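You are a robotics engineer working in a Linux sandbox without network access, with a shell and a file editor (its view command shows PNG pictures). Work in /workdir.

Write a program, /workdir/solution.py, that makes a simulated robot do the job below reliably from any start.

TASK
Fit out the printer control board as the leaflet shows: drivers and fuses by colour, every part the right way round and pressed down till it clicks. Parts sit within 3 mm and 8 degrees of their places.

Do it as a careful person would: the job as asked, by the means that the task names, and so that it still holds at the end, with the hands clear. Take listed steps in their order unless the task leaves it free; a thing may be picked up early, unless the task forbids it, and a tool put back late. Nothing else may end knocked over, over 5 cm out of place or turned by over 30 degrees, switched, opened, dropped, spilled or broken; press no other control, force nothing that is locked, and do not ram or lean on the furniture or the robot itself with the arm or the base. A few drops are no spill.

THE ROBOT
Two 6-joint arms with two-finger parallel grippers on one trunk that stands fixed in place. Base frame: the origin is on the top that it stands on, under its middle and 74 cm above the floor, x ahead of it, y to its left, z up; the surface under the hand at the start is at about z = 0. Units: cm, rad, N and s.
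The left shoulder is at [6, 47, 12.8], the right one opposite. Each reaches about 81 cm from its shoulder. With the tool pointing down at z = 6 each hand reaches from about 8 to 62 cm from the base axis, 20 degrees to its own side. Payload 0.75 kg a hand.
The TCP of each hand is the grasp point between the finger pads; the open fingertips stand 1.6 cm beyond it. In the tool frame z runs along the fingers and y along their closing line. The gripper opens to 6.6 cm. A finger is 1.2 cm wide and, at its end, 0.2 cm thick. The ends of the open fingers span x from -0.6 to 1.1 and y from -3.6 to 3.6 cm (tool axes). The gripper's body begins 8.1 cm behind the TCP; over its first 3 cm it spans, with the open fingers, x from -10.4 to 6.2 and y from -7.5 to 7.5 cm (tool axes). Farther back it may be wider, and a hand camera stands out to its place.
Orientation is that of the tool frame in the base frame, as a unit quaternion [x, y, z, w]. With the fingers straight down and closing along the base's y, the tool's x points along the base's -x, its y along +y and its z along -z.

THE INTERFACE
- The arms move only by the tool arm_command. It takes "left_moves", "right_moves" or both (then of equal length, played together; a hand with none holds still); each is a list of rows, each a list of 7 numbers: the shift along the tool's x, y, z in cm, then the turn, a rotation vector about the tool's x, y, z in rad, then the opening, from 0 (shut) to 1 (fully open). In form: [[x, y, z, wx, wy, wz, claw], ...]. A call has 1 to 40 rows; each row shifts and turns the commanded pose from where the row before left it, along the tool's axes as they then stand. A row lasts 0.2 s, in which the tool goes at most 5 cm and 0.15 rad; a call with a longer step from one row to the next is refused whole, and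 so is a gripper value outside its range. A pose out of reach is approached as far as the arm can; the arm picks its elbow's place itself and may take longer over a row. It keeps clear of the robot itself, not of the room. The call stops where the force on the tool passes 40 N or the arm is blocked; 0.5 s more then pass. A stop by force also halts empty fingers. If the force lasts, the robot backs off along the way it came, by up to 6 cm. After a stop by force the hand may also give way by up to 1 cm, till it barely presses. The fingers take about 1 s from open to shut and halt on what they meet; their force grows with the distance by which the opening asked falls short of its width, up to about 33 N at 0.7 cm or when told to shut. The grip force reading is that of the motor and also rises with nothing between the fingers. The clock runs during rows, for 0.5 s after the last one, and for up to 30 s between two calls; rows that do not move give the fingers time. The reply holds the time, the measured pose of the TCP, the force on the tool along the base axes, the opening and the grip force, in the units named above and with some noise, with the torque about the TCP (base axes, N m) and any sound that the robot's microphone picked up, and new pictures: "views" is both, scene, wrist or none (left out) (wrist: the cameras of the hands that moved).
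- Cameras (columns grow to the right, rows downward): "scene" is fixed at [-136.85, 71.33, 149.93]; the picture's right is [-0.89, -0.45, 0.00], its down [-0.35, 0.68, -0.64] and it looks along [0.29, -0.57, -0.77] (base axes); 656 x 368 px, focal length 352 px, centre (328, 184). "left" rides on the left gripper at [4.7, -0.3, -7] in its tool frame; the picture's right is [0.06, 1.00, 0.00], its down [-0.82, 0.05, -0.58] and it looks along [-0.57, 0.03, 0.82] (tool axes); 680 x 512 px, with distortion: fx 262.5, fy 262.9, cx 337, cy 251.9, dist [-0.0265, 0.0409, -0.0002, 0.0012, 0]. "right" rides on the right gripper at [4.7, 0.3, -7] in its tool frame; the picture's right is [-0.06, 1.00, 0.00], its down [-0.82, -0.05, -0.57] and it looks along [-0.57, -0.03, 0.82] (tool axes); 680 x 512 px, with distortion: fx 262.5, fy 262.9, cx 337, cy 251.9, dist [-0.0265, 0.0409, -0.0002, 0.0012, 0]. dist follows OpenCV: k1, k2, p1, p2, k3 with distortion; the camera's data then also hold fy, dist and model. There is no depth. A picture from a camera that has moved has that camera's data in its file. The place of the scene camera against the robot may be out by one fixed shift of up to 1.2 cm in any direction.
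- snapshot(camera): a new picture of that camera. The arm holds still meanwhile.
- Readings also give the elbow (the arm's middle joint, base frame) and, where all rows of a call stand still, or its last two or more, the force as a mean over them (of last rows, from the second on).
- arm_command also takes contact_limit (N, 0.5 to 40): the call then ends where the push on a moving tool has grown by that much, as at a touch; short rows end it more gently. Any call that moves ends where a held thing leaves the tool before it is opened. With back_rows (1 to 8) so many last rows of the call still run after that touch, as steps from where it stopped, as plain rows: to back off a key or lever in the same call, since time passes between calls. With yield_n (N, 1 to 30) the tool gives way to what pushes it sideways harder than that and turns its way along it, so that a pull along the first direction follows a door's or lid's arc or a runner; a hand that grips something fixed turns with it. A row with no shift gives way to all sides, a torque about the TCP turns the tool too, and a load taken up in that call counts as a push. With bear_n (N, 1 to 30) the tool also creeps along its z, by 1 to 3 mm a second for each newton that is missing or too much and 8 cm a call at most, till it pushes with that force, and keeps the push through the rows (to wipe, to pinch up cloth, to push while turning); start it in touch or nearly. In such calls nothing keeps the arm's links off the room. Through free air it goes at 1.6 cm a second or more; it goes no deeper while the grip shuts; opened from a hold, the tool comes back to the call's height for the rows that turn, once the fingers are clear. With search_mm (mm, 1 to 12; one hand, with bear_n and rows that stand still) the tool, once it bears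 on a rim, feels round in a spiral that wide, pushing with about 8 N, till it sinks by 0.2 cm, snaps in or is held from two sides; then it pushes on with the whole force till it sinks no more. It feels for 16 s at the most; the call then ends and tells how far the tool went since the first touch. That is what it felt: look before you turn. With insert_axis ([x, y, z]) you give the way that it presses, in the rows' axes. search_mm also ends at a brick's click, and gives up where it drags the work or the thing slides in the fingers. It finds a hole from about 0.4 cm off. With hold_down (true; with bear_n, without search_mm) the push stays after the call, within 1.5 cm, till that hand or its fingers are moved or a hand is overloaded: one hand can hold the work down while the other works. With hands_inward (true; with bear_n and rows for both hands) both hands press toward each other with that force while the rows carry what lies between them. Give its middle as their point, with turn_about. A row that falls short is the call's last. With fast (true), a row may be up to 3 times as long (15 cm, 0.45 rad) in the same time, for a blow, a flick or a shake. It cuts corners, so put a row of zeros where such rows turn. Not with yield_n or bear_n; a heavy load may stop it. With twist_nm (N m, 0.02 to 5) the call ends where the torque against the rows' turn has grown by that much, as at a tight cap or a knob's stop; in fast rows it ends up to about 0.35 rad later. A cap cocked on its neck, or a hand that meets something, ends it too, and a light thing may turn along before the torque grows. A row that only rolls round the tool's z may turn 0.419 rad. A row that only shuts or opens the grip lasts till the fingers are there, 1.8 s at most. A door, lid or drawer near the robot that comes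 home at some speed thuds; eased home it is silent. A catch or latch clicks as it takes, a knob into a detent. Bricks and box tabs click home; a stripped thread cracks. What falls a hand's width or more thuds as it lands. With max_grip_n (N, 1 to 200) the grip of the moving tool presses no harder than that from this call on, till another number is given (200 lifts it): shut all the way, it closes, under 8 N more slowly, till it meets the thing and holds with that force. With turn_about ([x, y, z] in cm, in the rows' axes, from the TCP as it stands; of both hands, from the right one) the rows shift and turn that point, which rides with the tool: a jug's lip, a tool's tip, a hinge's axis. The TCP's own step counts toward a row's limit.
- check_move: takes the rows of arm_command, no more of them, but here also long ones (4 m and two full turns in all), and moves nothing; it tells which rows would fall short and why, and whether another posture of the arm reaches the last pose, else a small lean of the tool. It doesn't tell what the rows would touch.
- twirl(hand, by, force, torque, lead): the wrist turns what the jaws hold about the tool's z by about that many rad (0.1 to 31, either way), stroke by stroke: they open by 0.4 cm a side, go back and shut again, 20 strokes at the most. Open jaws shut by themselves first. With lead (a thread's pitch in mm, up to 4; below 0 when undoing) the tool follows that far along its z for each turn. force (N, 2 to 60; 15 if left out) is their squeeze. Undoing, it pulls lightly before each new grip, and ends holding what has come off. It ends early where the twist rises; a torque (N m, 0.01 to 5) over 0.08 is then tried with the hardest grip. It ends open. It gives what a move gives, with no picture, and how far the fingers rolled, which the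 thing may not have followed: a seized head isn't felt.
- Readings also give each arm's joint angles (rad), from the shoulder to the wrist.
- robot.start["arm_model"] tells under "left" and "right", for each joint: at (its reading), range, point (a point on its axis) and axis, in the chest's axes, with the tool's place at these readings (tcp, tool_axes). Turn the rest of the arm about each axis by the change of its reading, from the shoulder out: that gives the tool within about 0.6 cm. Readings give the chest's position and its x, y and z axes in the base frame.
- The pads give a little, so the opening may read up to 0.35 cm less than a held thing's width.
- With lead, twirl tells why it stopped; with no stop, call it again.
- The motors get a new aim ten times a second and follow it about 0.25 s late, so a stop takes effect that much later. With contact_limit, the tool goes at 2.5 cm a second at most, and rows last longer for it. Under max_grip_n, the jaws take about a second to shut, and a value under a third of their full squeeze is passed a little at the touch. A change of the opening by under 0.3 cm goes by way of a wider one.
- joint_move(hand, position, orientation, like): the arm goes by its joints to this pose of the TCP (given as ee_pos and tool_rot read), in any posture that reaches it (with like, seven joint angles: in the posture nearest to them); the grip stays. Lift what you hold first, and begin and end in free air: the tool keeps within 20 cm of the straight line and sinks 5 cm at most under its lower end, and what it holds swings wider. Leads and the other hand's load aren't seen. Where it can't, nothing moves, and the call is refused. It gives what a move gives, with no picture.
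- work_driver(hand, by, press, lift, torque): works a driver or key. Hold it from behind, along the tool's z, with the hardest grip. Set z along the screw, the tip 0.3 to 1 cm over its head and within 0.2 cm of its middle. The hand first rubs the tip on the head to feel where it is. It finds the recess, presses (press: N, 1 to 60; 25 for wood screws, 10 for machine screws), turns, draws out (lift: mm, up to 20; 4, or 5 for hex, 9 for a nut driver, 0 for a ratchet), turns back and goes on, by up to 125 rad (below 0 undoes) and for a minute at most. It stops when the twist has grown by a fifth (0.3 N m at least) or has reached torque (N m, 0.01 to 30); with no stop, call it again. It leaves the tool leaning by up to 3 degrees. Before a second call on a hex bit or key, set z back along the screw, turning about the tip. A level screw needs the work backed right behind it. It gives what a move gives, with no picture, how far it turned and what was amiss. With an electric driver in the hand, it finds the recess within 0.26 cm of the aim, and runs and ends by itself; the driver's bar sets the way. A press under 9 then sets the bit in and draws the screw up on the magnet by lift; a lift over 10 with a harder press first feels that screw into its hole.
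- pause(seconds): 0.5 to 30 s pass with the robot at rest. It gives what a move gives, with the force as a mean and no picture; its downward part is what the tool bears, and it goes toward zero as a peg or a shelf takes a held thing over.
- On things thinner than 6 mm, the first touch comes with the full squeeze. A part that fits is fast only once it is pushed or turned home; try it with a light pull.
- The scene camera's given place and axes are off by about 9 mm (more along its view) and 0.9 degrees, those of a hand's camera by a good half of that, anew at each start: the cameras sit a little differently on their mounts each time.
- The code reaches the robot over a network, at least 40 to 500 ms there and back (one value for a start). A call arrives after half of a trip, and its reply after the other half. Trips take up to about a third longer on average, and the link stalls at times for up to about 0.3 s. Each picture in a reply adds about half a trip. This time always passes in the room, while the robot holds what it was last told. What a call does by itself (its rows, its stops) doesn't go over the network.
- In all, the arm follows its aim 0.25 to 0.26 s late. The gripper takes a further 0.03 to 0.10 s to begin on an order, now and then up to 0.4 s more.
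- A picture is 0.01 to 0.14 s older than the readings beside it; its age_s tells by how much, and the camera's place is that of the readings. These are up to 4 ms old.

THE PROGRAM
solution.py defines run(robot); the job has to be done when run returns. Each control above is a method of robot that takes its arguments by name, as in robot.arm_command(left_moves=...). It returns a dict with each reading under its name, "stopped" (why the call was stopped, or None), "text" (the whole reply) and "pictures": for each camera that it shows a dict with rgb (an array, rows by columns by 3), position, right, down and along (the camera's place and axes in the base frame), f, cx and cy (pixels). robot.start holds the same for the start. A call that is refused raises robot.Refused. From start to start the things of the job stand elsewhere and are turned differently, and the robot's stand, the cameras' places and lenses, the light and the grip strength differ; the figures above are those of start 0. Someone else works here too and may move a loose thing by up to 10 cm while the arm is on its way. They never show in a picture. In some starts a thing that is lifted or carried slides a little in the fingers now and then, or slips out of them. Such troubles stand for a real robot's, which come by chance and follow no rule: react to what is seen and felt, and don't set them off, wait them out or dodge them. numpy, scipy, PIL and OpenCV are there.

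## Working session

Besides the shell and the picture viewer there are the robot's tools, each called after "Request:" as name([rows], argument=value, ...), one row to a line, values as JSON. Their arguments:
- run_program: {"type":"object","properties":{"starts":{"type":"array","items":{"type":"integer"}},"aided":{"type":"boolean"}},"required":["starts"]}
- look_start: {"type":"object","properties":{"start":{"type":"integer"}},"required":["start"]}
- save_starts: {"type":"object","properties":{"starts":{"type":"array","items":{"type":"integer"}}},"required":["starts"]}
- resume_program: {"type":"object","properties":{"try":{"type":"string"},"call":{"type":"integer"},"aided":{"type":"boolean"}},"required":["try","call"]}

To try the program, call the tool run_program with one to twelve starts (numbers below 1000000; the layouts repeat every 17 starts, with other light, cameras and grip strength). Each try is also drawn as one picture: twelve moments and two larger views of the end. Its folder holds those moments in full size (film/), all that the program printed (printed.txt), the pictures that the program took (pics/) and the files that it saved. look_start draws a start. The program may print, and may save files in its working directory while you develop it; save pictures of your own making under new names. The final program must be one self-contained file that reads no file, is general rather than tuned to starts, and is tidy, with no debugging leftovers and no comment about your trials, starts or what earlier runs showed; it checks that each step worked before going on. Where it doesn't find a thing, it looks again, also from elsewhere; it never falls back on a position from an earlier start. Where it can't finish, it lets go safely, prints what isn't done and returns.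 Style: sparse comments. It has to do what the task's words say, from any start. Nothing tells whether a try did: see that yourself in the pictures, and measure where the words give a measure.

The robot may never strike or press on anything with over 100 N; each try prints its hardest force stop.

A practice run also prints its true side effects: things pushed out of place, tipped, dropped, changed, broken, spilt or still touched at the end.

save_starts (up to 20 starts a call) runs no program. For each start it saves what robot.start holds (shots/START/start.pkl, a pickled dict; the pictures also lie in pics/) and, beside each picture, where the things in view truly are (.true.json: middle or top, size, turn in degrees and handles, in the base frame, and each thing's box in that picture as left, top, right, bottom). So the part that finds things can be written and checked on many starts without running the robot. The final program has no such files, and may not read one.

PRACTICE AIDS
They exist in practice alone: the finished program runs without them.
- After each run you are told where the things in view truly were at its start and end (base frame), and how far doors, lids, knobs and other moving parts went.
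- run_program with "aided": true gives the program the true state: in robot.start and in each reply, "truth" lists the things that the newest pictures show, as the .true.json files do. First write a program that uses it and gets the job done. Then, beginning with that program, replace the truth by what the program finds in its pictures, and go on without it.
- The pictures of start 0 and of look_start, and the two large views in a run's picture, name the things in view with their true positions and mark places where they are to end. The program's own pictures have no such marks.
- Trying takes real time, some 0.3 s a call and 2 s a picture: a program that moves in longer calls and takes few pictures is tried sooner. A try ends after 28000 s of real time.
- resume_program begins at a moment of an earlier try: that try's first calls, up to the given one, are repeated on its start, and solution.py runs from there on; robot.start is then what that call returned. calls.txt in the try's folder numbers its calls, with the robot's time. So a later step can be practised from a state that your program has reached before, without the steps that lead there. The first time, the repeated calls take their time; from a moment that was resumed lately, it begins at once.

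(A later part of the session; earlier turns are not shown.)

```bash
cd /workdir; cat src/c_fit.py src/d_arm.py
```

```text
from b_models import *

# ---------------------------------------------------------------- matching shapes to pictures

FINE = 4


def smooth(image, sigma):
    return cv2.GaussianBlur(image, (0, 0), sigma, borderType=cv2.BORDER_REPLICATE)


def grow(mask, pixels):
    return cv2.dilate(mask, cv2.getStructuringElement(cv2.MORPH_ELLIPSE, (2 * pixels + 1,) * 2))


class View:
    """A hand camera's picture without its distortion."""

    foreign = depth = None

    def __init__(self, picture):
        self.focal, self.centre = np.array([picture["f"], picture["fy"]]), np.array([picture["cx"], picture["cy"]])
        K = np.array([[picture["f"], 0, picture["cx"]], [0, picture["fy"], picture["cy"]], [0, 0, 1]])
        raw = np.asarray(picture["rgb"], np.float32)
        self.height, self.width = raw.shape[:2]
        u, v = cv2.initUndistortRectifyMap(K, np.array(picture["dist"], float), None, K, raw.shape[1::-1], cv2.CV_32F)
        self.rgb = np.maximum(cv2.remap(raw, u, v, cv2.INTER_CUBIC, borderMode=cv2.BORDER_REPLICATE), 0)
        self.inside = ((u > 1) & (v > 1) & (u < self.width - 2) & (v < self.height - 2)).astype(np.uint8)
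        self.clear = self.inside

    def project(self, points):
        return points[..., :2] / np.maximum(points[..., 2:], 0.5) * self.focal + self.centre

    def rays(self, pixels):
        xy = (np.asarray(pixels, float) - self.centre) / self.focal
        return np.concatenate([xy, np.ones_like(xy[..., :1])], -1)

    def window(self, points, margin):
        if points[:, 2].min() < 2:
            return None
        pixels = self.project(points)
        x0, y0 = np.maximum(pixels.min(0) - margin, 0).astype(int)
        x1, y1 = np.minimum(pixels.max(0) + margin + 1, (self.width, self.height)).astype(int)
        return (x0, y0, x1, y1) if min(x1 - x0, y1 - y0) > margin + 3 else None

    def patch(self, image, x0, y0, x1, y1):
        """A part of a picture or mask, filled with zeros beyond its edges."""
        shift = np.array([[1, 0, -x0], [0, 1, -y0]], float)
        return cv2.warpAffine(image, shift, (int(x1 - x0), int(y1 - y0)), flags=cv2.INTER_NEAREST)

    def blank(self, mask, points, margin=0):
        hull = cv2.convexHull(np.rint(self.project(points)).astype(np.int32))
        cv2.fillConvexPoly(mask, hull, 0)
        if margin:
            cv2.polylines(mask, [hull], True, 0, 2 * margin)


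class Match:
    """A shape drawn at a pose in the camera's frame, in the colours that suit the picture best."""

    def __init__(self, view, shape, T, soften=0.0):
        self.T, self.seen = T, 0.0
        blur = np.hypot(view.blur, soften)
        self.window = view.window(carry(T, shape.corners), int(4 + 3 * blur))
        if self.window is None:
            return
        x0, y0, x1, y1 = self.window
        h, w, count = y1 - y0, x1 - x0, len(shape.colours) + 1
        usable = view.clear[y0:y1, x0:x1].astype(np.float32)
        if not usable.any():
            return
        faces = shape.draw(view, T, self.window, FINE)
        cells = shape.group[faces].reshape(h, FINE, w, FINE) + count * np.arange(h * w).reshape(h, 1, w, 1)
        cover = np.bincount(cells.ravel(), minlength=h * w * count).astype(np.float32).reshape(h, w, count)
        cover = smooth(cover / FINE ** 2, blur)
        outside = cover[..., 0]
        normals = shape.normals @ T[:3, :3].T
        planes = np.vstack([np.zeros(3), normals / (shape.offsets + normals @ T[:3, 3] - 1e-9)[:, None]])
        self.rays = view.rays(np.dstack(np.meshgrid(np.arange(x0, x1), np.arange(y0, y1))))
        depths = carry(T, shape.corners)[:, 2]
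        nearness = grow((planes[faces[FINE // 2::FINE, FINE // 2::FINE]] * self.rays).sum(2).astype(np.float32), 2)
        nearness = np.where(nearness > 0, nearness, cv2.dilate(nearness, np.ones((9, 9), np.uint8)))
        self.nearness = np.clip(nearness, 1 / depths.max(), 1 / depths.min())
        if view.depth is not None:
            usable *= view.depth[y0:y1, x0:x1] * self.nearness > 0.985
        self.area = ((1 - outside) * usable).sum()
        if self.area < 12:
            return
        self.seen = self.area / (1 - outside).sum()
        image = view.rgb[y0:y1, x0:x1]
        if soften:
            image = smooth(image, soften)
        trust = np.clip(20 * outside - 19, 0, 1) * (usable + 0.01)
        if view.foreign is not None:
            trust = trust * (view.foreign[y0:y1, x0:x1] ** 4 + 1e-4)
        known = np.dstack([image * trust[..., None], trust])
        known = smooth(known, 1.2 * blur + 0.4) + 0.003 * smooth(known, 3 * blur + 2)
        behind = known[..., :3] / (known[..., 3:] + 1e-9)
        self.pixels = near = np.nonzero((outside < 0.995) & (usable > 0))
        A, wanted = cover[near][:, 1:], image[near] - outside[near][:, None] * behind[near]
        shares = A @ shape.alike
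        mean = (shares ** 3).T @ image[near] / ((shares ** 3).sum(0)[:, None] + 1e-9)
        tie = 0.1 + 2 * shares.max(0)[:, None] ** 3
        weight = np.ones(len(A), np.float32)
        for _ in range(2):
            weighted = A.T * weight
            self.paints = np.linalg.solve(weighted @ A + tie * np.eye(count - 1), weighted @ wanted + tie * mean)
            self.paints = np.clip(self.paints, 0, 280).astype(np.float32)
            self.residual = wanted - A @ self.paints
            squares = (self.residual ** 2).sum(1)
            self.noise = np.median(squares) + 30
            weight = 1 / (1 + squares / (6 * self.noise))
        self.view, self.shape, self.cover = view, shape, cover
        self.behind, self.weight, self.usable, self.blur = behind, weight, usable, blur

    def equations(self):
        """Normal equations for a nudge of the pose."""
        near, view, T = self.pixels, self.view, self.T
        layers = np.dstack([self.cover[..., 1:] @ self.paints, self.cover[..., 0]])
        kernel = np.array([[1, -8, 0, 8, -1]], np.float32) / 12
        slopes = [cv2.filter2D(layers, -1, k, borderType=cv2.BORDER_REPLICATE)[near] for k in (kernel, kernel.T)]
        gx, gy = (s[:, :3] + s[:, 3:] * self.behind[near] for s in slopes)
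        rays, nearness = self.rays[near], self.nearness[near][:, None]
        gx, gy = gx * view.focal[0] * nearness, gy * view.focal[1] * nearness
        gz = -gx * rays[:, :1] - gy * rays[:, 1:2]
        ax, ay, az = (rays / nearness - T[:3, 3]).T[..., None]
        J = np.stack([gx, gy, gz, ay * gz - az * gy, az * gx - ax * gz, ax * gy - ay * gx]).reshape(6, -1)
        weighted = J * np.repeat(self.weight, 3) / (self.noise * 12 * self.blur)
        return weighted @ J.T, -weighted @ self.residual.ravel()


def slide(view, shape, T, reach):
    """Seeks a shape's colours near its drawn place: the shift in pixels, its covariance and the fit from 0 to 1."""
    window = view.window(carry(T, shape.corners), 4)
    if window is None:
        return None
    wide = np.array(window) + (-reach, -reach, reach, reach)
    rgb, clear = view.patch(view.rgb, *wide), view.patch(view.clear, *wide).astype(np.float32)
    groups = shape.group[shape.draw(view, T, window, 1)]
    score, seen = np.zeros((2, 2 * reach + 1, 2 * reach + 1), np.float32)
    whole = 0
    for colour in set(shape.colours) - {"mirror", "hole", "gold"}:
        mask = np.array([False] + [c == colour for c in shape.colours], np.uint8)[groups]
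        if mask.sum() > 0.1 * np.count_nonzero(groups):
            around = grow(mask, 4) * (groups == 0)
            template = mask - around * min(mask.sum() / (around.sum() + 1), 1.0)
            score += cv2.matchTemplate((likeness(rgb, colour) - 0.4) * clear, template.astype(np.float32), cv2.TM_CCORR)
            whole += mask.sum()
            seen += cv2.matchTemplate(clear, mask.astype(np.float32), cv2.TM_CCORR)
    best = np.unravel_index(score.argmax(), score.shape)
    if score[best] < 8 or seen[best] < 0.4 * whole:
        return None
    weight = np.maximum(score / score[best] - 0.85, 0).ravel()
    shifts = np.indices(score.shape)[::-1].reshape(2, -1) - reach
    spread = np.cov(shifts, aweights=weight, bias=True) + 0.5 * np.eye(2)
    return shifts @ weight / weight.sum(), spread, score[best] / (seen[best] + 10)


def pull_in(view, shapes, T, prior, reach):
    """Moves a frame so that its shapes lie where their colours are; also tells how many of them agree."""
    points, pixels, scales = [], [], []
    for shape in shapes:
        found = slide(view, shape, T, reach)
        if found and found[2] > 0.2:
            points.append(shape.middle)
            pixels.append(view.project(carry(T, shape.middle)) + found[0])
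            scales.append(np.linalg.cholesky(inv(found[1])).T)
    if len(points) < 2:
        return T, 0
    root = np.linalg.cholesky(prior).T

    def misses(step):
        return np.einsum("nij,nj->ni", scales, view.project(carry(nudge(T, step), np.array(points))) - pixels)

    step, weight = np.zeros(6), np.full((len(points), 1), 0.2)
    for width in (6, 4, 3, 2, 1.5, 1, 1):
        step = least_squares(lambda s: np.r_[(misses(s) * weight).ravel() * 2, root @ s], step, method="lm").x
        weight = (1 + (misses(step) ** 2).sum(1, keepdims=True) / width ** 2) ** -0.75
    return nudge(T, step), int((norm(misses(step), axis=1) < 2).sum())


def refine(pairs, T, prior, guess=None, rounds=10, soften=0.0, slack=1e-3):
    """The pose near T that suits pairs of a picture and a shape best, what they tell about it, and their matches.

    In each pair, the shape may be out of its place by about `slack`."""
    guess = T if guess is None else guess
    shifts = np.zeros((len(pairs), 3))
    prior = block_diag(prior, np.eye(shifts.size) / slack ** 2)
    last, stride = np.zeros(len(prior)), 1.3
    for _ in range(rounds):
        H, g, matches = prior.copy(), prior @ np.r_[gap(guess, T), -shifts.ravel()], []
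        for k, (view, shape) in enumerate(pairs):
            match = Match(view, shape, inv(view.camera) @ frame(shifts[k]) @ T, soften)
            if match.seen > 0.2:
                A = np.zeros((6, len(prior)))
                A[:3, :3] = A[3:, 3:6] = A[:3, 6 + 3 * k:9 + 3 * k] = view.camera[:3, :3].T
                normal, slope = match.equations()
                H, g, matches = H + A.T @ normal @ A, g + A.T @ slope, matches + [match]
        step = np.linalg.solve(H, g)
        size = step @ H @ step
        along = step @ H @ last / np.sqrt(size * (last @ H @ last) + 1e-12)
        stride = min(1.6 * stride, 4) if along > 0.7 else 1.3 if along > -0.3 else 0.8
        T, shifts, last = nudge(T, stride * step[:6]), shifts + stride * step[6:].reshape(-1, 3), step
        if size < 0.7:
            break
    return T, (H - prior)[:6, :6], matches
from c_fit import *

# ---------------------------------------------------------------- the arms
# A hand's frame has the tool's axes and lies between the fingertips.

UPPER_ARM, CRANK, FOREARM, WRIST = np.hypot(5.955, 30), np.arctan2(5.955, 30), 30.0, 19.98
LIMITS = np.array([(-2.9, 2.9), (-1.7, 1.17), (0.5, 3.0), (-2.0, 2.0), (0.3, 2.13), (-2.98, 2.98)])
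TIPS = frame((0.37, 0, 1.58))
DOWN = np.diag([-1.0, 1, -1])
OPEN = 6.6
STIFFNESS = np.array([7000, 33000, 30000, 7500, 7500, 2000])
SHAKE = np.array([0, 0, 0, -1, 1, -1]) / 1000
LEVERS = np.array([1, 1, 0.4, 2, 2, 2])
# How far the readings may be out: six joint offsets, the camera's shift and turn, the sag of two joints.
SPREAD = np.r_[np.array([1.2, 0.8, 0.8, 2.6, 1.6, 2.4]) * DEG, 0.33, 0.33, 0.5, [0.007] * 5]
# A finger's sections: distance from the tip, least and most x, least and most y from the pad.
FINGER = np.array([(0, -0.485, 0.485, 0, 0.18), (2.5, -1.385, 0.985, 0.25, 1.265), (5, -2.35, 1.7, 0.5, 2.4),
                   (8, -3.6, 3.6, 0.8, 3.6)])


def facing(yaw, lean=0.0):
    """A hand that points down, its camera looking toward yaw; leaning raises the camera's side."""
    return rot(yaw * Z) @ rot(lean * Y) @ DOWN


def finger(width, side, backs):
    sections = np.array([np.interp(backs, FINGER[:, 0], column) for column in FINGER.T]).T
    return np.array([[(x, side * (width / 2 + y), -back) for x in (x0, x1) for y in (y0, y1)]
                     for back, x0, x1, y0, y1 in sections])


def slopes_of(function, x):
    here = function(x)
    return np.array([(function(x + 1e-5 * step) - here) / 1e-5 for step in np.eye(len(x))]).T


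def eased(count):
    return (1 - np.cos(np.linspace(0, np.pi, int(count) + 1)[1:])) / 2


class Arm:
    def __init__(self, robot, side):
        self.robot, self.side = robot, side
        self.sign = sign = 1 if side == "left" else -1
        self.mirror, self.shoulder = np.array([-sign, 1, 1, -sign, 1, -sign]), np.array([6, 47 * sign, 12.8])
        self.errors, self.guess, self.certainty = np.zeros(14), np.zeros(14), np.diag(SPREAD ** -2)
        self.gain, self.blur = np.ones(3, np.float32), 1.0
        self.aim, self.way, self.bias = None, np.zeros(6), np.zeros(6)
        self.opening, self.load, self.clicked = OPEN, np.zeros((0, 3)), False
        self.read(robot.start)
        picture = robot.start["pictures"][side]
        axes = Rotation.from_matrix(np.array([picture[key] for key in ("right", "down", "along")]).T)
        self.mount = inv(self.hand()) @ frame(picture["position"], axes.as_matrix())

    def tool(self, joints):
        q1, q2, q3, q4, q5, q6 = joints * self.mirror
        base = rot(q1 * Z)
        forearm = base @ rot((q2 + q3) * Y)
        R = forearm @ rot(q4 * Z) @ rot(q5 * Y) @ rot(q6 * Z)
        elbow = self.shoulder + UPPER_ARM * base @ (np.sin(q2 + CRANK), 0, np.cos(q2 + CRANK))
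        return frame(elbow + FOREARM * forearm[:, 2] + WRIST * R[:, 2], R)

    @staticmethod
    def offsets(joints, errors):
        upper, fore = np.sin(joints[1] + CRANK), np.sin(joints[1] + joints[2])
        return errors[:6] + (0, errors[12] * (0.6 * upper + 0.4 * fore), errors[13] * fore, 0, 0, 0)

    def hand(self, joints=None, errors=None):
        joints, errors = self.joints if joints is None else joints, self.errors if errors is None else errors
        return self.tool(joints + self.offsets(joints, errors)) @ TIPS

    def lens(self, errors=None):
        errors = self.errors if errors is None else errors
        return self.mount @ frame(errors[6:9], rot(errors[9:12]))

    def camera(self, joints, errors=None):
        return self.hand(joints, errors) @ self.lens(errors)

    def reach(self, hand, spare=0.0):
        """The joint readings that put the hand there, or None."""
        tool = hand @ inv(TIPS)
        wrist = tool[:3, 3] - WRIST * tool[:3, 2] - self.shoulder
        cosine = (wrist @ wrist - UPPER_ARM ** 2 - FOREARM ** 2) / (2 * UPPER_ARM * FOREARM)
        bend, q1 = np.arccos(np.clip(cosine, -1, 1)), np.arctan2(wrist[1], wrist[0])
        upper = np.arctan2(norm(wrist[:2]), wrist[2]) - np.arctan2(np.sin(bend), UPPER_ARM / FOREARM + np.cos(bend))
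        R = (rot(q1 * Z) @ rot((upper + bend) * Y)).T @ tool[:3, :3]
        joints = self.mirror * (q1, upper - CRANK, bend + CRANK, np.arctan2(R[1, 2], R[0, 2]),
                                np.arccos(np.clip(R[2, 2], -1, 1)), np.arctan2(R[2, 1], -R[2, 0]))
        joints = joints - self.offsets(joints, self.errors)
        return joints if (LIMITS[:, 0] + spare < joints).all() and (joints < LIMITS[:, 1] - spare).all() else None

    def jacobian(self, point):
        ride = inv(self.hand()) @ frame(point)
        return slopes_of(lambda joints: gap(self.hand(joints) @ ride, frame(point)), self.joints)

    def read(self, reply):
        self.reply, self.width = reply, reply[self.side + "_width"]
        self.force = np.array(reply[self.side + "_force"])  # DEV
        self.clicked |= any(sound in str(reply.get("heard")) for sound in ("snap", "click"))
        joints = np.delete(reply[self.side + "_joint angles"], 2)
        tool = frame(reply[self.side + "_ee_pos"], Rotation.from_quat(reply[self.side + "_tool_rot"]).as_matrix())
        J = slopes_of(lambda q: gap(self.tool(q), tool), joints)
        noise = np.diag([100.0, 100, 100, 1, 1, 1])
        self.joints = joints + J.T @ np.linalg.solve(J @ J.T + noise, gap(tool, self.tool(joints)))

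    @staticmethod
    def friction(joints):
        """The middle and half width of the band by which each joint may stay behind its aim."""
        out = np.sin(joints[1] + CRANK)
        return np.array([[0.3, -11.5 - 15.8 * out, -6, 1.5, -1, -0.4], [2.6, 9 + 7.8 * out, 5.3, 2.7, 3.3, 2]]) / 1000

    def jump(self, joints):
        """Goes by the joints; unlike rows, this leaves no doubt about the motors' aim."""
        self.aim, self.bias = joints + self.friction(joints)[0], np.zeros(6)
        tool = self.tool(self.aim)
        try:
            self.read(self.robot.joint_move(hand=self.side, position=tool[:3, 3].tolist(),
                                            orientation=Rotation.from_matrix(tool[:3, :3]).as_quat().tolist(),
                                            like=np.insert(self.aim, 2, 0).tolist()))
        except self.robot.Refused:
            say("jump refused")  # DEV
            self.aim = self.joints + self.friction(self.joints)[0]
        self.learn(False)

    def learn(self, sliding):
        middle, half = self.friction(self.joints)
        lag = self.aim - self.joints - middle
        self.way = np.where(sliding, self.way, np.clip((lag - self.bias) / half, -1, 1))
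        self.bias = np.clip(lag - self.way * half, -0.012, 0.012)

    def send(self, aims, opening=None, views="none"):
        """Takes the motors' aim through a list; tells why the arm stopped early, if it did."""
        self.opening = self.opening if opening is None else opening
        rows = []
        for aim in aims:
            step = inv(self.tool(self.aim)) @ self.tool(aim)
            count = int(max(norm(step[:3, 3]) / 4.95, norm(rotvec(step)) / 0.149)) + 1
            turn, self.aim = rotvec(step) / count, aim
            rows += [[*rot(-k * turn) @ step[:3, 3] / count, *turn] for k in range(count)]
        rows = [[*map(float, row), float(self.opening / OPEN)] for row in rows + [[0] * 6]]
        while rows:
            now, rows = rows[:40], rows[40:]
            self.read(self.robot.arm_command(**{self.side + "_moves": now}, views="none" if rows else views))
            if stopped := self.reply["stopped"]:
                say("STOP", stopped, self.force)  # DEV
                self.jump(self.joints)
                return stopped
        return None

    def follow(self, path, opening=None, views="none"):
        """Takes the joints through a list of readings, aiming as far ahead as their friction needs."""
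        start = last = self.joints
        aims = []
        for joints in path:
            (middle, half), moving = self.friction(joints), abs(joints - last) > 2e-4
            self.way, last = np.where(moving, np.sign(joints - last), self.way), np.where(moving, joints, last)
            self.bias = self.bias * (abs(joints - start) < 0.06)
            aims.append(joints + middle + self.bias + self.way * half)
        stopped = self.send(aims, opening, views)
        if not stopped:
            self.learn((self.joints - start) * self.way > 1e-3)
        return stopped

    def guide(self, point, shift, shakes):
        """Lowers a point of the hand by the shoulder and steers it (x, y, z, yaw) by the wrist, shaken free of friction."""
        used, step = [1, 3, 4, 5], np.zeros(6)
        step[used] = np.linalg.solve(self.jacobian(point)[np.ix_((0, 1, 2, 5), used)], shift)
        way = self.way * (1, 0, 1, 0, 0, 0) + (0, 1, 0, 0, 0, 0)
        start, self.way = self.aim + (way - self.way) * self.friction(self.joints)[1], way
        parts = np.minimum(np.arange(1, len(shakes) + 1) / (len(shakes) - 1), 1)
        stopped = self.send([start + part * step + shake * SHAKE for part, shake in zip(parts, shakes)])
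        self.learn(not stopped)
        return stopped

    def push(self, joints, point, force, offsets):
        """Bears on something with a force while the motors' aim goes through some offsets."""
        (middle, half), J = self.friction(joints), self.jacobian(point)
        way = np.tanh(20 * np.linalg.solve(J, np.r_[force, 0, 0, 0]))
        return self.send([joints + middle + 0.7 * way * half + force @ J[:3] / STIFFNESS + offset for offset in offsets])

    def relax(self, opening=None, views="none"):
        """Takes all push out of the joints, and then moves the fingers."""
        self.way, self.bias = np.zeros((2, 6))
        return self.send([self.joints + self.friction(self.joints)[0]], opening, views)

    def line(self, goal, start=None, stride=1.5):
        """The joint readings along a straight way of the hand, as far as it is in reach."""
        start = self.hand() if start is None else start
        way = gap(goal, start)
        count = 1 + 1.6 * max(norm(way[:3]) / stride, norm(way[3:]) / 0.12)
        path = [self.reach(nudge(start, way * part), -0.02) for part in eased(count)]
        return list(itertools.takewhile(lambda joints: joints is not None, path))

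    def sweep(self, stops):
        """The joint readings, a row apart, along even turns of the joints from stop to stop."""
        fine = np.vstack([stops[0], *(np.linspace(a, b, 9)[1:] for a, b in zip(stops, stops[1:]))])
        tools = [self.tool(joints) for joints in fine]
        ways = [gap(a, b) for a, b in zip(tools, tools[1:])]
        rows = np.cumsum([0] + [max(norm(way[:3]) / 3.6, norm(way[3:]) / 0.125, 1e-6) for way in ways])
        count = int(rows[-1]) + 4
        pace = np.minimum(np.minimum(0.4 * np.arange(1, count + 1), 0.12 * np.arange(count, 0, -1) ** 1.8), 1)
        return list(np.array([np.interp(np.cumsum(pace) / pace.sum() * rows[-1], rows, joint) for joint in fine.T]).T)

    def trim(self, goal):
        """The small step toward a pose that is surest, given that a joint which turns back has play."""
        J, miss = self.jacobian(goal[:3, 3]) * LEVERS[:, None], gap(goal, self.hand()) * LEVERS
        play, options = self.friction(self.joints)[1], []
        for used in map(np.array, itertools.product((0, 1), repeat=6)):
            step = np.linalg.solve((J * used).T @ (J * used) + 0.5 * np.eye(6), (J * used).T @ miss)
            doubt = used * (3e-4 + 0.2 * play * abs(np.sign(step) - self.way))
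            options.append((((miss - J @ step) ** 2).sum() + ((J * doubt) ** 2).sum(), step))
        return self.joints + min(options, key=lambda option: option[0])[1]

    def settle(self, goal, tolerance):
        """Goes straight to a pose in free air and corrects what friction leaves; tells how far off it ends."""
        stopped = self.follow(self.line(goal, stride=0.8))
        for left in range(3, -1, -1):
            miss = norm(gap(goal, self.hand()) * LEVERS)
            note("settle", miss=gap(goal, self.hand()), left=left, bias=self.bias, way=self.way)  # DEV
            if stopped or miss < tolerance or not left:
                return miss
            stopped = self.follow([self.trim(goal)])

    def view(self):
        pictures = self.reply["pictures"] or self.robot.snapshot(camera=self.side)["pictures"]
        view = View(pictures[self.side])
        view.index = note("view", side=self.side, joints=self.joints, width=self.width)  # DEV
        view.arm, view.joints, view.opening = self, self.joints, self.width
        return self.develop(view)

    def develop(self, view):
        view.rgb *= self.gain
        view.blur, view.clear, view.camera = self.blur, view.inside.copy(), self.camera(view.joints)
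        for side, (backs, margin) in itertools.product((-1, 1), (((0, 2.5), 2), ((2.5, 5), 4), ((5, 8), 6))):
            view.blank(view.clear, carry(inv(self.lens()), finger(view.opening, side, backs).reshape(-1, 3)), margin)
        return view

    def learn_camera(self, views):
        """Takes the colour cast from the mat, and the blur and the camera's place from the open fingers."""
        pixels = np.vstack([smooth(view.rgb, 2)[:240:4, ::4].reshape(-1, 3) for view in views]) + 1
        red, blue = np.log(pixels[:, ::2] / pixels[:, 1:2]).T
        mat = pixels[(-0.3 < red) & (red < -0.05) & (-0.2 < blue) & (blue < 0.1) & (red + blue < -0.1)]
        self.gain = MAT / np.median(mat[mat[:, 1] > 0.7 * np.percentile(mat[:, 1], 80)], 0)
        green = np.sort([view.rgb[..., 1] for view in views], 0)[-2] * self.gain[1]
        calm, square = cv2.medianBlur(green, 5), np.ones((9, 9))
        light = np.maximum(smooth(cv2.dilate(calm, square), 1), 90)
        dark = np.minimum(smooth(cv2.erode(calm, square), 1), 45)
        shade = (green - dark) / (light - dark)
        fine = cv2.resize(shade, None, fx=3, fy=3, interpolation=cv2.INTER_CUBIC)
        labels = cv2.connectedComponents((fine < 0.5).astype(np.uint8))[1]
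        fingers = (np.isin(labels, labels[len(labels) * 2 // 3]) & (labels > 0)).astype(np.uint8)
        inner, outer = (cv2.distanceTransform(mask, cv2.DIST_L2, 0) for mask in (fingers, 1 - fingers))
        distance = smooth(np.where(fingers, 0.5 - inner, outer - 0.5).astype(np.float32) / 3, 3)
        outline = []
        for tip, root in (finger(OPEN, side, (0, 2.5)) for side in (-1, 1)):
            for a, b, count in ((tip[3], root[3], 14), (tip[2], tip[0], 10), (tip[0], root[0], 14)):
                outline += list(np.linspace(a, b, count)[1:-1])

        def drawn(errors):
            return views[0].project(carry(inv(self.lens(errors)), np.array(outline))).T[::-1]

        def misses(errors):
            return map_coordinates(distance, 3 * drawn(errors) + 1, float, 1, "nearest") / 0.5

        for turn in range(16):
            prior = np.diag(SPREAD ** -2 * np.r_[[1] * 9, [1e4 if turn < 8 else 1] * 3, 1, 1])
            miss, J = misses(self.errors), slopes_of(misses, self.errors)
            weighted = J.T / np.sqrt(1 + miss ** 2)
            self.certainty = weighted @ J + prior
            self.errors = self.errors - np.linalg.solve(self.certainty, weighted @ miss + prior @ self.errors)
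        self.guess = self.errors
        steepness = np.median(map_coordinates(3 * np.hypot(*np.gradient(fine)), 3 * drawn(self.errors) + 1, order=1))
        self.blur = float(np.clip(0.4 / steepness, 0.6, 2))
        for view in views:
            self.develop(view)
```

```bash
cd /workdir; cat src/e_board.py src/f_space.py src/g_scene.py
```

```text
from d_arm import *

# ---------------------------------------------------------------- the board, which also calibrates the arms


class Board:
    def __init__(self, arms):
        self.arms, self.place, self.sightings = arms, None, []
        self.features = {shape: shape for shape in (*SOCKETS.values(), *CHIPS)}

    @property
    def pose(self):
        return on_table(*self.place)

    @staticmethod
    def seek(view, middle, span, steps):
        """The place on a grid at which the coloured sockets show best, and how well."""
        small = cv2.resize(view.rgb, None, fx=0.5, fy=0.5, interpolation=cv2.INTER_AREA)
        x, y, yaw = (g.ravel() for g in np.meshgrid(*np.linspace(middle - span, middle + span, steps).T))
        score, maps = 0, {}
        for shape in SOCKETS.values():
            colour, (px, py, _) = shape.colours[-1], shape.boxes[-1].mean(0)
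            if colour != "mirror":
                if colour not in maps:
                    spots = likeness(small, colour) * view.clear[::2, ::2]
                    maps[colour] = np.pad(np.sqrt(smooth(spots, 52 / (view.camera[2, 3] - 2))), 1)
                points = np.c_[x + px * np.cos(yaw) - py * np.sin(yaw), y + px * np.sin(yaw) + py * np.cos(yaw), 0 * x + 1.9]
                pixels = np.rint(view.project(carry(inv(view.camera), points)) / 2 + 0.75).astype(int)
                u, v = np.clip(pixels, 0, np.add(small.shape[1::-1], 1)).T
                score = score + maps[colour][v, u]
        best = score.argmax()
        return score[best], np.array([x[best], y[best], yaw[best]])

    def sight(self, view, place, reaches, slack):
        """Fits the board in one picture, starting from a place, and keeps the result if it is sound."""
        T = inv(view.camera) @ on_table(*place)
        prior = np.diag((slack * np.array([1, 1, 1, 0.06, 0.06, 0.06])) ** -2)
        shapes = list(self.features.values())
        for reach in reaches:
            T, agreeing = pull_in(view, shapes, T, prior, reach)
        if agreeing < 6:
            return None
        T, H, _ = refine([(view, shape) for shape in shapes], view.camera @ T, prior, on_table(*place), rounds=12)
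        T, axes = inv(view.camera) @ T, np.kron(np.eye(2), view.camera[:3, :3])
        doubt = inv(axes.T @ H @ axes + 0.01 * prior) + np.diag([0.05] * 3 + [0.002] * 3) ** 2
        self.sightings.append((view.arm, view.joints, T, inv(np.linalg.cholesky(doubt))))
        return T

    def calibrate(self, rounds=3):
        """Finds the board's place and both arms' errors from all sightings; tells how many of them fit."""
        count = len(SPREAD)
        for _ in range(rounds):
            misses, J = np.zeros((len(self.sightings), 6)), np.zeros((len(self.sightings), 6, 3 + 2 * count))
            for k, (arm, joints, T, root) in enumerate(self.sightings):
                def miss(x):
                    return root @ gap(T, inv(arm.camera(joints, x[3:])) @ on_table(*x[:3]))

                own = np.r_[0:3, 3 + count * self.arms.index(arm) + np.arange(count)]
                misses[k], J[k][:, own] = miss(np.r_[self.place, arm.errors]), slopes_of(miss, np.r_[self.place, arm.errors])
            prior = block_diag(1e-3 * np.eye(3), *(arm.certainty for arm in self.arms))
            pull = prior @ np.concatenate([np.zeros(3), *(arm.errors - arm.guess for arm in self.arms)])
            weight = np.ones(len(J))
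            for _ in range(12):
                weighted = J * weight[:, None, None]
                step = -np.linalg.solve(np.einsum("kij,kil->jl", weighted, J) + prior,
                                        np.einsum("kij,ki->j", weighted, misses) + pull)
                weight = 1 / (1 + ((misses + J @ step) ** 2).sum(1) / 25)
            self.place = self.place + step[:3]
            for arm, change in zip(self.arms, step[3:].reshape(2, -1)):
                arm.errors = arm.errors + change
        self.weight = weight
        return min(sum(w > 0.35 for w, sighting in zip(weight, self.sightings) if sighting[0] is arm) for arm in self.arms)

    def locate(self, views):
        found = [self.seek(view, np.array([28, -5, -90 * DEG]), np.array([13, 14, 40 * DEG]), 48) for view in views]
        self.place = np.median([place for _, place in sorted(found, key=lambda f: -f[0])[:3]], 0)

    def measure(self, views):
        for rough in (True, False):
            self.sightings = []
            for view in views:
                if rough:
                    score, place = self.seek(view, self.place, np.array([4.5, 4.5, 11 * DEG]), 34)
                    if score > 2:
                        self.sight(view, place, (30, 15, 6), 1.0)
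                else:
                    self.sight(view, self.place, (10, 5), 0.3)
            fitting = self.calibrate()
            for view in views:
                view.camera = view.arm.camera(view.joints)
        return fitting
from e_board import *

# ---------------------------------------------------------------- free space and ways through it

# Balls (x, y, z, radius) that cover the gripper's rail, camera, bracket and wrist.
BODY = np.array([(x, y, -9.2, 0.8) for x in (-2.1, 1.4) for y in np.linspace(-7.3, 7.3, 9)]
                + [(x, y, z, 0.8) for x, z in ((3.5, -9), (5, -8.5), (5.7, -9.6)) for y in (-0.9, 0.9)]
                + [(x, y, z, 1.2) for x, z in ((-5, -10.3), (-7.3, -10.5), (-9.4, -11), (-10.7, -13), (-11, -15.5))
                   for y in (-2.6, 0, 2.6)]
                + [(0, y, -11.5, 2.2) for y in (-6, 6)] + [(0, 0, z, 5.2) for z in (-15, -19, -23)])


@functools.lru_cache
def hand_balls(width):
    rings = np.vstack([finger(width, side, (0, 0.4, 0.9, 1.5, 2.2, 3, 4, 5.2, 6.8)) for side in (-1, 1)])
    points = np.linspace(rings[:, :2], rings[:, 2:], 4).reshape(-1, 3)
    return np.vstack([np.c_[points, -0.05 * points[:, 2]], BODY])


class Space:
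    """Obstacles as boxes, each a frame with its least and most corner and its colour."""

    def __init__(self, boxes):
        frames, lo, hi, self.colours = map(np.array, zip(*boxes))
        self.axes, self.halves = frames[:, :3, :3], (hi - lo) / 2
        self.middles = frames[:, :3, 3] + np.einsum("kij,kj->ki", self.axes, (lo + hi) / 2)

    def cast(self, origin, rays):
        """For each ray, the colour that it meets first and after how many of its lengths."""
        ahead, spokes = rays.mean(0) / norm(rays.mean(0)), self.middles - origin
        spread = np.arccos(np.min(rays @ ahead / norm(rays, axis=1)) - 1e-9)
        aside = norm(np.cross(spokes, ahead), axis=1) * np.cos(spread) - spokes @ ahead * np.sin(spread)
        near = aside < norm(self.halves, axis=1)
        start, way = -spokes[near, None] @ self.axes[near], rays @ self.axes[near] + 1e-9
        middle, half = -start / way, abs(self.halves[near, None] / way)
        enter, leave = np.maximum.reduce((middle - half).T).T, np.minimum.reduce((middle + half).T).T
        lengths = np.where((0 < enter) & (enter < leave), enter, np.inf)
        return self.colours[near][lengths.argmin(0)], lengths.min(0)

    def distances(self, points, which=slice(None)):
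        beyond = abs((points - self.middles[which, None]) @ self.axes[which]) - self.halves[which, None]
        return norm(np.maximum(beyond, 0), axis=2) + np.minimum(beyond.max(2), 0)

    def room(self, T, balls, enough=3.0):
        """How far balls that ride with a frame stay from the nearest obstacle."""
        points = carry(T, balls[:, :3])
        extent = (abs(self.axes) @ self.halves[..., None])[..., 0] + enough
        near = (abs(points - self.middles[:, None]) < extent[:, None] + balls[:, 3:]).all(2)
        boxes, used = near.any(1), near.any(0)
        return (self.distances(points[used], boxes) - balls[used, 3]).min(initial=enough)


def lifted(arm, joints, height, righting):
    """Joint readings that bring a hand up to a height, upright by a share, and in as far as it must come."""
    hand = arm.hand(joints)
    inward = (np.array([24, 22 * arm.sign, 0]) - hand[:3, 3]) * (1, 1, 0)
    for pull in 0.35 * righting + np.arange(0, 0.6, 0.03):
        shift = pull * inward + max(height - hand[2, 3], 0) * Z
        found = arm.reach(nudge(hand, np.r_[shift, righting * np.cross(Z, hand[:3, 2])]))
        if found is not None and abs(found - joints).max() < 2:
            return found
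    return joints - 0.02 * max(height - hand[2, 3], 0) * np.eye(6)[1]


def route(arm, goal, space, opening):
    """The lowest way to the goal that keeps the hand and its load well clear."""
    balls = np.vstack([hand_balls(arm.width), hand_balls(opening), np.c_[arm.load, np.zeros(len(arm.load))]])
    ends = [arm.hand(joints) for joints in (arm.joints, goal)]
    rooms, tips = np.array([space.room(end, balls) for end in ends]), np.array(ends)[:, :3, 3]
    best = (-np.inf, [])
    for height, righting in ((0, 0), (5, 0), (8, 0), (11, 0), (10, 0.4), (14, 0.7), (19, 1)):
        path = arm.sweep([arm.joints, *(lifted(arm, joints, height, righting) for joints in (arm.joints, goal)), goal])
        hands = [arm.hand(q) for a, b in zip([arm.joints] + path, path) for q in ((a + b) / 2, b)]
        spare = min(space.room(hand, balls) - min(2, *(rooms - 0.3 + 0.2 * norm(tips - hand[:3, 3], axis=1)))
                    for hand in hands)
        best = max(best, (spare, path), key=lambda option: option[0])
        if spare >= 0:
            break
    return best[1]
from f_space import *

# ---------------------------------------------------------------- recognising a part

SPAN = 1.3
SUPPORTS = np.array([0, 0.65, PCB, PCB + 0.7])
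UPS = sorted((np.array(up) / norm(up) for up in itertools.product((0, 1, -1), repeat=3) if any(up)), key=np.count_nonzero)


def surprise(squares):
    return np.log1p(np.minimum(squares, 3000) / 120)


class Crop(View):
    """The piece of a picture round a point, with the colour and the depth of what is known to lie there."""

    def __init__(self, view, point, radius, resolution, space):
        spot = carry(inv(view.camera), point)
        pixels = view.focal[0] / max(spot[2], 1)
        scale, half = min(1, resolution / pixels), int(min(radius * pixels * norm(view.rays(view.project(spot))), 250))
        corner = view.project(spot).astype(int) - half
        rgb, clear = (view.patch(image, *corner, *corner + 2 * half) for image in (view.rgb, view.clear))
        self.width = self.height = max(int(2 * half * scale), 1)
        scale, size = self.width / (2 * half), (self.width, self.height)
        self.rgb, self.clear = (cv2.resize(image, size, interpolation=cv2.INTER_AREA) for image in (rgb, clear))
        self.focal, self.centre = view.focal * scale, (view.centre - corner + 0.5) * scale - 0.5
        self.camera, self.blur, self.pixels = view.camera, max(view.blur * scale, 0.55), pixels * scale
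        rays = self.rays((np.indices((56, 56))[::-1].reshape(2, -1).T + 0.5) * self.width / 56 - 0.5)
        self.known, depth = (each.reshape(56, 56) for each in space.cast(self.camera[:3, 3], rays @ self.camera[:3, :3].T))
        self.depth = cv2.resize(np.where(self.known == "mat", np.inf, depth), size, interpolation=cv2.INTER_NEAREST_EXACT)


class Patch(Crop):
    """A crop that tells how much better a part's colours explain each pixel than the known things do."""

    def __init__(self, view, kind, point, resolution, space):
        super().__init__(view, point, norm(kind.shape.size) / 2 + SPAN, resolution, space)
        size = self.clear.shape
        self.strange = np.full(size, surprise(np.inf), np.float32)
        for colour in np.unique(self.known):
            mask = (self.known == colour).astype(np.uint8)
            inner, outer = (cv2.resize(each, size) > 0 for each in (mask, grow(mask, 2)))
            miss = self.miss("steel" if colour == "mirror" else colour) + 0.3
            if colour in ("mat", "tray", "lacquer") and self.clear[inner].any():
                ground = nearest_shade(np.median(self.rgb[inner & (self.clear > 0)], 0)[None, None], COLOURS[colour])[0, 0]
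                light = np.clip(self.rgb @ ground / (ground @ ground), 0.62, 1.15)
                miss = surprise(((self.rgb - light[..., None] * ground) ** 2).sum(2))
            self.strange[outer] = np.minimum(self.strange, miss)[outer]
        self.gains = {colour: self.clear * (self.strange - 0.3 - self.miss(colour)) for colour in set(kind.shape.colours)}
        self.gains["mirror"] = 0 * self.strange
        likely = np.maximum(np.max([self.gains[colour] for colour in kind.telling], 0), 0)
        self.likely = cv2.morphologyEx(likely, cv2.MORPH_OPEN, np.ones((2 * int(0.5 + self.blur) + 1,) * 2))
        self.foreign, self.halo = 1 - np.minimum(likely / 1.5, 1), 0.5 if kind.colour == "black" else 0.9

    def miss(self, colour):
        return surprise(((self.rgb - nearest_shade(self.rgb, COLOURS[colour])) ** 2).sum(2))

    def scores(self, shape, T, places):
        """How well a shape's colours fit, turned as in T, with its middle at each of some places."""
        T = inv(self.camera) @ T
        middle, pixels = self.project(carry(T, shape.middle)), self.project(carry(T, shape.corners))
        window = np.r_[pixels.min(0), pixels.max(0) + 2].astype(int)
        groups, total = shape.group[shape.draw(self, T, window, 2)], 0 * self.strange
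        for colour, gain in self.gains.items():
            mask = np.array([0] + [c == colour != "mirror" for c in shape.colours], np.float32)[groups]
            if mask.sum() > 12:
                mask = cv2.resize(mask, None, fx=0.5, fy=0.5, interpolation=cv2.INTER_AREA)
                total = total + cv2.filter2D(gain, -1, mask, anchor=np.rint(middle - window[:2]).astype(int).tolist(),
                                             borderType=cv2.BORDER_CONSTANT)
        return map_coordinates(total, self.project(carry(inv(self.camera), places)).T[::-1], order=1) * self.worth(T)

    def worth(self, T):
        """The area that a pixel stands for."""
        return T[2, 3] ** 3 / norm(T[:3, 3]) / self.focal.prod()


def merit(match):
    """How much better a drawn part explains its pixels than the known things do, and its area."""
    (x0, y0, x1, y1), near, view = match.window, match.pixels, match.view
    cover, outside = match.cover[near][:, 1:], match.cover[..., 0]
    allowed = nearest_shade(match.paints[None], [COLOURS[colour] for colour in match.shape.colours])[0]
    miss = surprise(((match.residual + cover @ (match.paints - allowed)) ** 2).sum(1))
    share = np.minimum(3 * cover @ [0.15 if colour == "mirror" else 1 for colour in match.shape.colours], 1)
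    beyond = np.ones_like(view.clear)
    beyond[y0:y1, x0:x1] = outside > 0.9
    beside = beyond & (cv2.distanceTransform(beyond, cv2.DIST_L2, 3) < view.halo * view.pixels)
    score = share @ (view.strange[y0:y1, x0:x1][near] - miss) - (view.likely * beside).sum()
    return np.array([score, cover.sum()]) * view.worth(match.T)


def judge(patches, kind, T, matches=None):
    matches = matches or [Match(patch, kind.shape, inv(patch.camera) @ T) for patch in patches]
    score, area = sum((merit(match) for match in matches if match.seen > 0.2), np.zeros(2))
    return SimpleNamespace(kind=kind, pose=T, middle=carry(T, kind.shape.middle), matches=matches,
                           score=score / len(patches), fit=score / (area + 0.5))


def resting(shape, T):
    """The pose flat on the nearest support that T stands for, or None if T is clearly tilted."""
    up = max(UPS[:6], key=lambda up: T[2, :3] @ up)
    if T[2, :3] @ up < np.cos(8 * DEG):
        return None
    R = rot(np.cross(T[:3, :3] @ up, Z)) @ T[:3, :3]
    T = frame(carry(T, shape.middle) - R @ shape.middle, R)
    drops = np.array([0, 0.6, 0.78, PCB]) - carry(T, shape.corners)[:, 2].min()
    return raised(T, min(drops, key=abs) * (abs(drops).min() < 0.25))


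def lying(up, yaw):
    """The turn that brings a direction of a part to the top."""
    return rot(yaw * Z) @ rot(np.arccos(up[2]) * X) @ rot(np.arctan2(*up[:2]) * Z)


def guesses(patches, kind, point, turns):
    """For each turn the best pose on a coarse grid round a point, the likeliest first."""
    shape, steps, options = kind.shape, np.arange(-SPAN, SPAN, 0.12), []
    grid = np.array(list(itertools.product(point[0] + steps, point[1] + steps, SUPPORTS)))
    for R in turns:
        places = grid - ((shape.vertices - shape.middle) @ R[2]).min() * Z
        scores = sum(patch.scores(shape, frame(point - R @ shape.middle, R), places) for patch in patches)
        options.append((scores.max() * (1 if abs(R[2]).max() > 0.99 else 0.93),
                        frame(places[scores.argmax()] - R @ shape.middle, R)))
    return [T for _, T in sorted(options, key=lambda option: -option[0])]


def distinct(kind, poses, count):
    kept = []
    for T in poses:
        if len(kept) < count and all(kind.turn_between(T, other) > 0.6 for other in kept):
            kept.append(T)
    return kept


def adjust(patches, kind, T, doubt, guess=None, **options):
    T, _, matches = refine([(patch, kind.shape) for patch in patches], T, inv(doubt), guess, **options)
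    return judge(patches, kind, T, matches)


def recognise(views, kind, point, space, close, hints=()):
    """The pose near a point in which a part explains some pictures best."""
    def fitted(T, shifts=(0.4, 0.4, 0.25), turns=0.3, rounds=7):
        doubt = doubt_about(carry(T, kind.shape.middle), T, np.eye(3), shifts, turns)
        return adjust(patches, kind, T, doubt, rounds=rounds, slack=0.08 if close else 0.15)

    def worth(found):
        lowest = carry(found.pose, kind.shape.vertices)[:, 2].min()
        odd = 0.04 * (resting(kind.shape, found.pose) is None) + 0.5 * max(-0.25 - lowest, lowest - 3, 0)
        return found.score - odd * abs(found.score)

    def ranked(found):
        return sorted(found, key=worth, reverse=True)

    patches = [Patch(view, kind, point, 11, space) for view in views]
    turns = [lying(up, yaw * DEG) for up in UPS[:26 if close else 6] for yaw in range(0, 360, 20)
             if len(kind.turns) == 1 or (*up[:2], yaw < 180) > (0, 0, False)]
    starts = distinct(kind, guesses(patches, kind, point, turns), 8 if close else 3)
    found = ranked([*map(fitted, starts), *(fitted(T, turns=0.05) for T in hints)])
    if not close:
        return found[0]
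    others = ranked(judge(patches, kind, found[0].pose @ turn) for turn in kind.lookalikes)
    found = ranked([*found, *map(fitted, distinct(kind, [each.pose for each in others], 7))])
    patches = [Patch(view, kind, found[0].middle, 40, space) for view in views]
    found = ranked(fitted(T, rounds=10) for T in distinct(kind, [each.pose for each in found], 3))
    found = ranked([*found, *(fitted(found[0].pose @ frame(R=rot(turn * Z))) for turn in (0, np.pi))])
    flat = resting(kind.shape, found[0].pose)
    best = found[0] if flat is None else fitted(flat, (0.4, 0.4, 0.06), (0.008, 0.008, 0.2))
    rivals = [worth(each) for each in found if kind.turn_between(each.pose, best.pose) > 0.4]
    best.lead = worth(found[0]) - max(rivals, default=0)
    return best


# ---------------------------------------------------------------- the table from above

CELL = 0.25
GRID = np.dstack(np.meshgrid(np.arange(-6, 64, CELL), np.arange(-58, 42, CELL)))


def cell_of(points):
    return (points[..., :2] - GRID[0, 0]) / CELL


def tinted(rgb, red, blue, dark, light):
    tint = np.log((rgb[..., ::2] + 1) / (rgb[..., 1:2] + 1))
    return (abs(tint - (red, blue)) < 0.065).all(2) & (dark < rgb[..., 1]) & (rgb[..., 1] < light)


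class Chart:
    """Pictures laid over each other at some height, the nearer ones counting more."""

    def __init__(self, views, height):
        self.layers = []
        for view in views:
            points = carry(inv(view.camera), np.dstack([GRID, np.zeros(GRID.shape[:2]) + height]))
            pixels = view.project(points).astype(np.float32)
            weight = cv2.remap(view.clear, pixels, None, cv2.INTER_NEAREST) * (points[..., 2] > 1)
            self.layers.append((cv2.remap(smooth(view.rgb, 0.7), pixels, None, cv2.INTER_LINEAR),
                                (weight * (view.camera[2, 3] / norm(points, axis=2)) ** 4).astype(np.float32)))
        self.weight = sum(weight for _, weight in self.layers)

    def share(self, test, *values):
        return sum(test(rgb, *values) * weight for rgb, weight in self.layers) / (self.weight + 0.01)

    def holders(self):
        """The poses of the grey trays that show in full, by their number."""
        grey = (smooth(self.share(tinted, -0.02, 0.11, 30, 140), 1) > 0.45).astype(np.uint8)
        found, light = {}, self.share(lambda rgb: np.minimum(rgb[..., 1], 110))
        for contour in cv2.findContours(grey, cv2.RETR_EXTERNAL, cv2.CHAIN_APPROX_NONE)[0]:
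            middle, size, angle = cv2.minAreaRect(contour)
            if abs(min(size) * CELL - 10.8) < 1.5 and abs(max(size) * CELL - 15.6) < 1.5:
                def misses(x):
                    local = (GRID[0, 0] + contour[:, 0] * CELL - x[:2]) @ rot(x[2] * Z)[:2, :2]
                    return (abs(local) - x[3:] / 2).max(1)

                yaw = ((angle + 90 * (size[0] > size[1])) % 180 - 180) * DEG
                x = least_squares(misses, [*GRID[0, 0] + np.multiply(middle, CELL), yaw, 10.8, 15.6], loss="cauchy", f_scale=0.15).x
                poses = [(number, on_table(*x[:2], x[2] + turn)) for number in (0, 1) for turn in (0, np.pi)]
                found.update([min(poses, key=lambda pose: light[footprint(HOLDERS[pose[0]].placed(pose[1])[1:], 0)].mean())])
        return found

    def leaflets(self):
        """Boxes for the white sheets that lean back behind the work."""
        white = smooth(self.share(tinted, 0, 0, 110, 400), 1) > 0.5
        count, labels = cv2.connectedComponents((white & (GRID[..., 0] > 40)).astype(np.uint8))
        boxes = []
        for mask in (labels == label for label in range(1, count)):
            if mask.sum() * CELL ** 2 > 30:
                front = GRID[mask.any(1), mask[mask.any(1)].argmax(1)]
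                slope, offset = siegelslopes(front[:, 0], front[:, 1])
                ends = front[abs(front[:, 0] - slope * front[:, 1] - offset) < 0.8, 1] * np.hypot(1, slope)
                T = on_table(offset, 0, -np.arctan(slope)) @ frame(R=rot(27 * DEG * Y))
                boxes.append((T, (0, ends.min() - 0.5, 0), (14, ends.max() + 0.5, 31), "mirror"))
        return boxes

    def clutter(self, known):
        """Boxes for whatever else lies on the mat."""
        other = (self.share(tinted, -0.133, -0.064, 70, 215) < 0.35) & (self.weight > 0.05) & ~footprint(known, 1)
        other = cv2.morphologyEx(other.astype(np.uint8), cv2.MORPH_OPEN, np.ones((3, 3), np.uint8))
        rectangles = map(cv2.minAreaRect, cv2.findContours(other, cv2.RETR_EXTERNAL, cv2.CHAIN_APPROX_SIMPLE)[0])
        return [(on_table(*GRID[0, 0] + np.multiply(middle, CELL), angle * DEG), (-w * CELL / 2, -d * CELL / 2, 0),
                 (w * CELL / 2, d * CELL / 2, 2.6), "mat") for middle, (w, d), angle in rectangles if w * d * CELL ** 2 < 200]

    def spots(self, colour, known, allowed):
        """The middles of small patches of a colour that no known thing accounts for, the clearest first."""
        if colour == "black":
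            share = self.share(tinted, 0, -0.03, 75, 400) + self.share(lambda rgb: rgb.max(2) < 55)
        else:
            share = self.share(likeness, colour)
        twins = ("mirror", "white", "grey", "black") if colour == "black" else (colour,)
        share = share * ~footprint([box for box in known if box[3] in twins and box[2][2] > 1], 0.25)
        strength = smooth(share, 0.5 / CELL) - 1.4 * smooth(share, 1.5 / CELL)
        peaks = (strength == grow(strength, 4)) & (strength > 0.025) & allowed
        return [np.r_[spot, 1.3] for spot in GRID[peaks][np.argsort(-strength[peaks])]]


def footprint(boxes, margin):
    mask = np.zeros(GRID.shape[:2], np.uint8)
    for T, lo, hi, _ in boxes:
        corners = cell_of(carry(T, lo + CORNERS * np.subtract(hi, lo)))
        cv2.fillConvexPoly(mask, cv2.convexHull(np.rint(corners).astype(np.int32)), 1)
    return grow(mask, int(margin / CELL)) > 0


def best_views(views, point, count):
    """The nearest pictures that show what lies round a point."""
    def shows(view):
        points = carry(inv(view.camera), point + 1.8 * (CORNERS - 0.5))
        return points[:, 2].min() > 3 and map_coordinates(view.clear, view.project(points).T[::-1], order=0).all()

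    return sorted(filter(shows, views), key=lambda view: norm(view.camera[:3, 3] - point))[:count]
```

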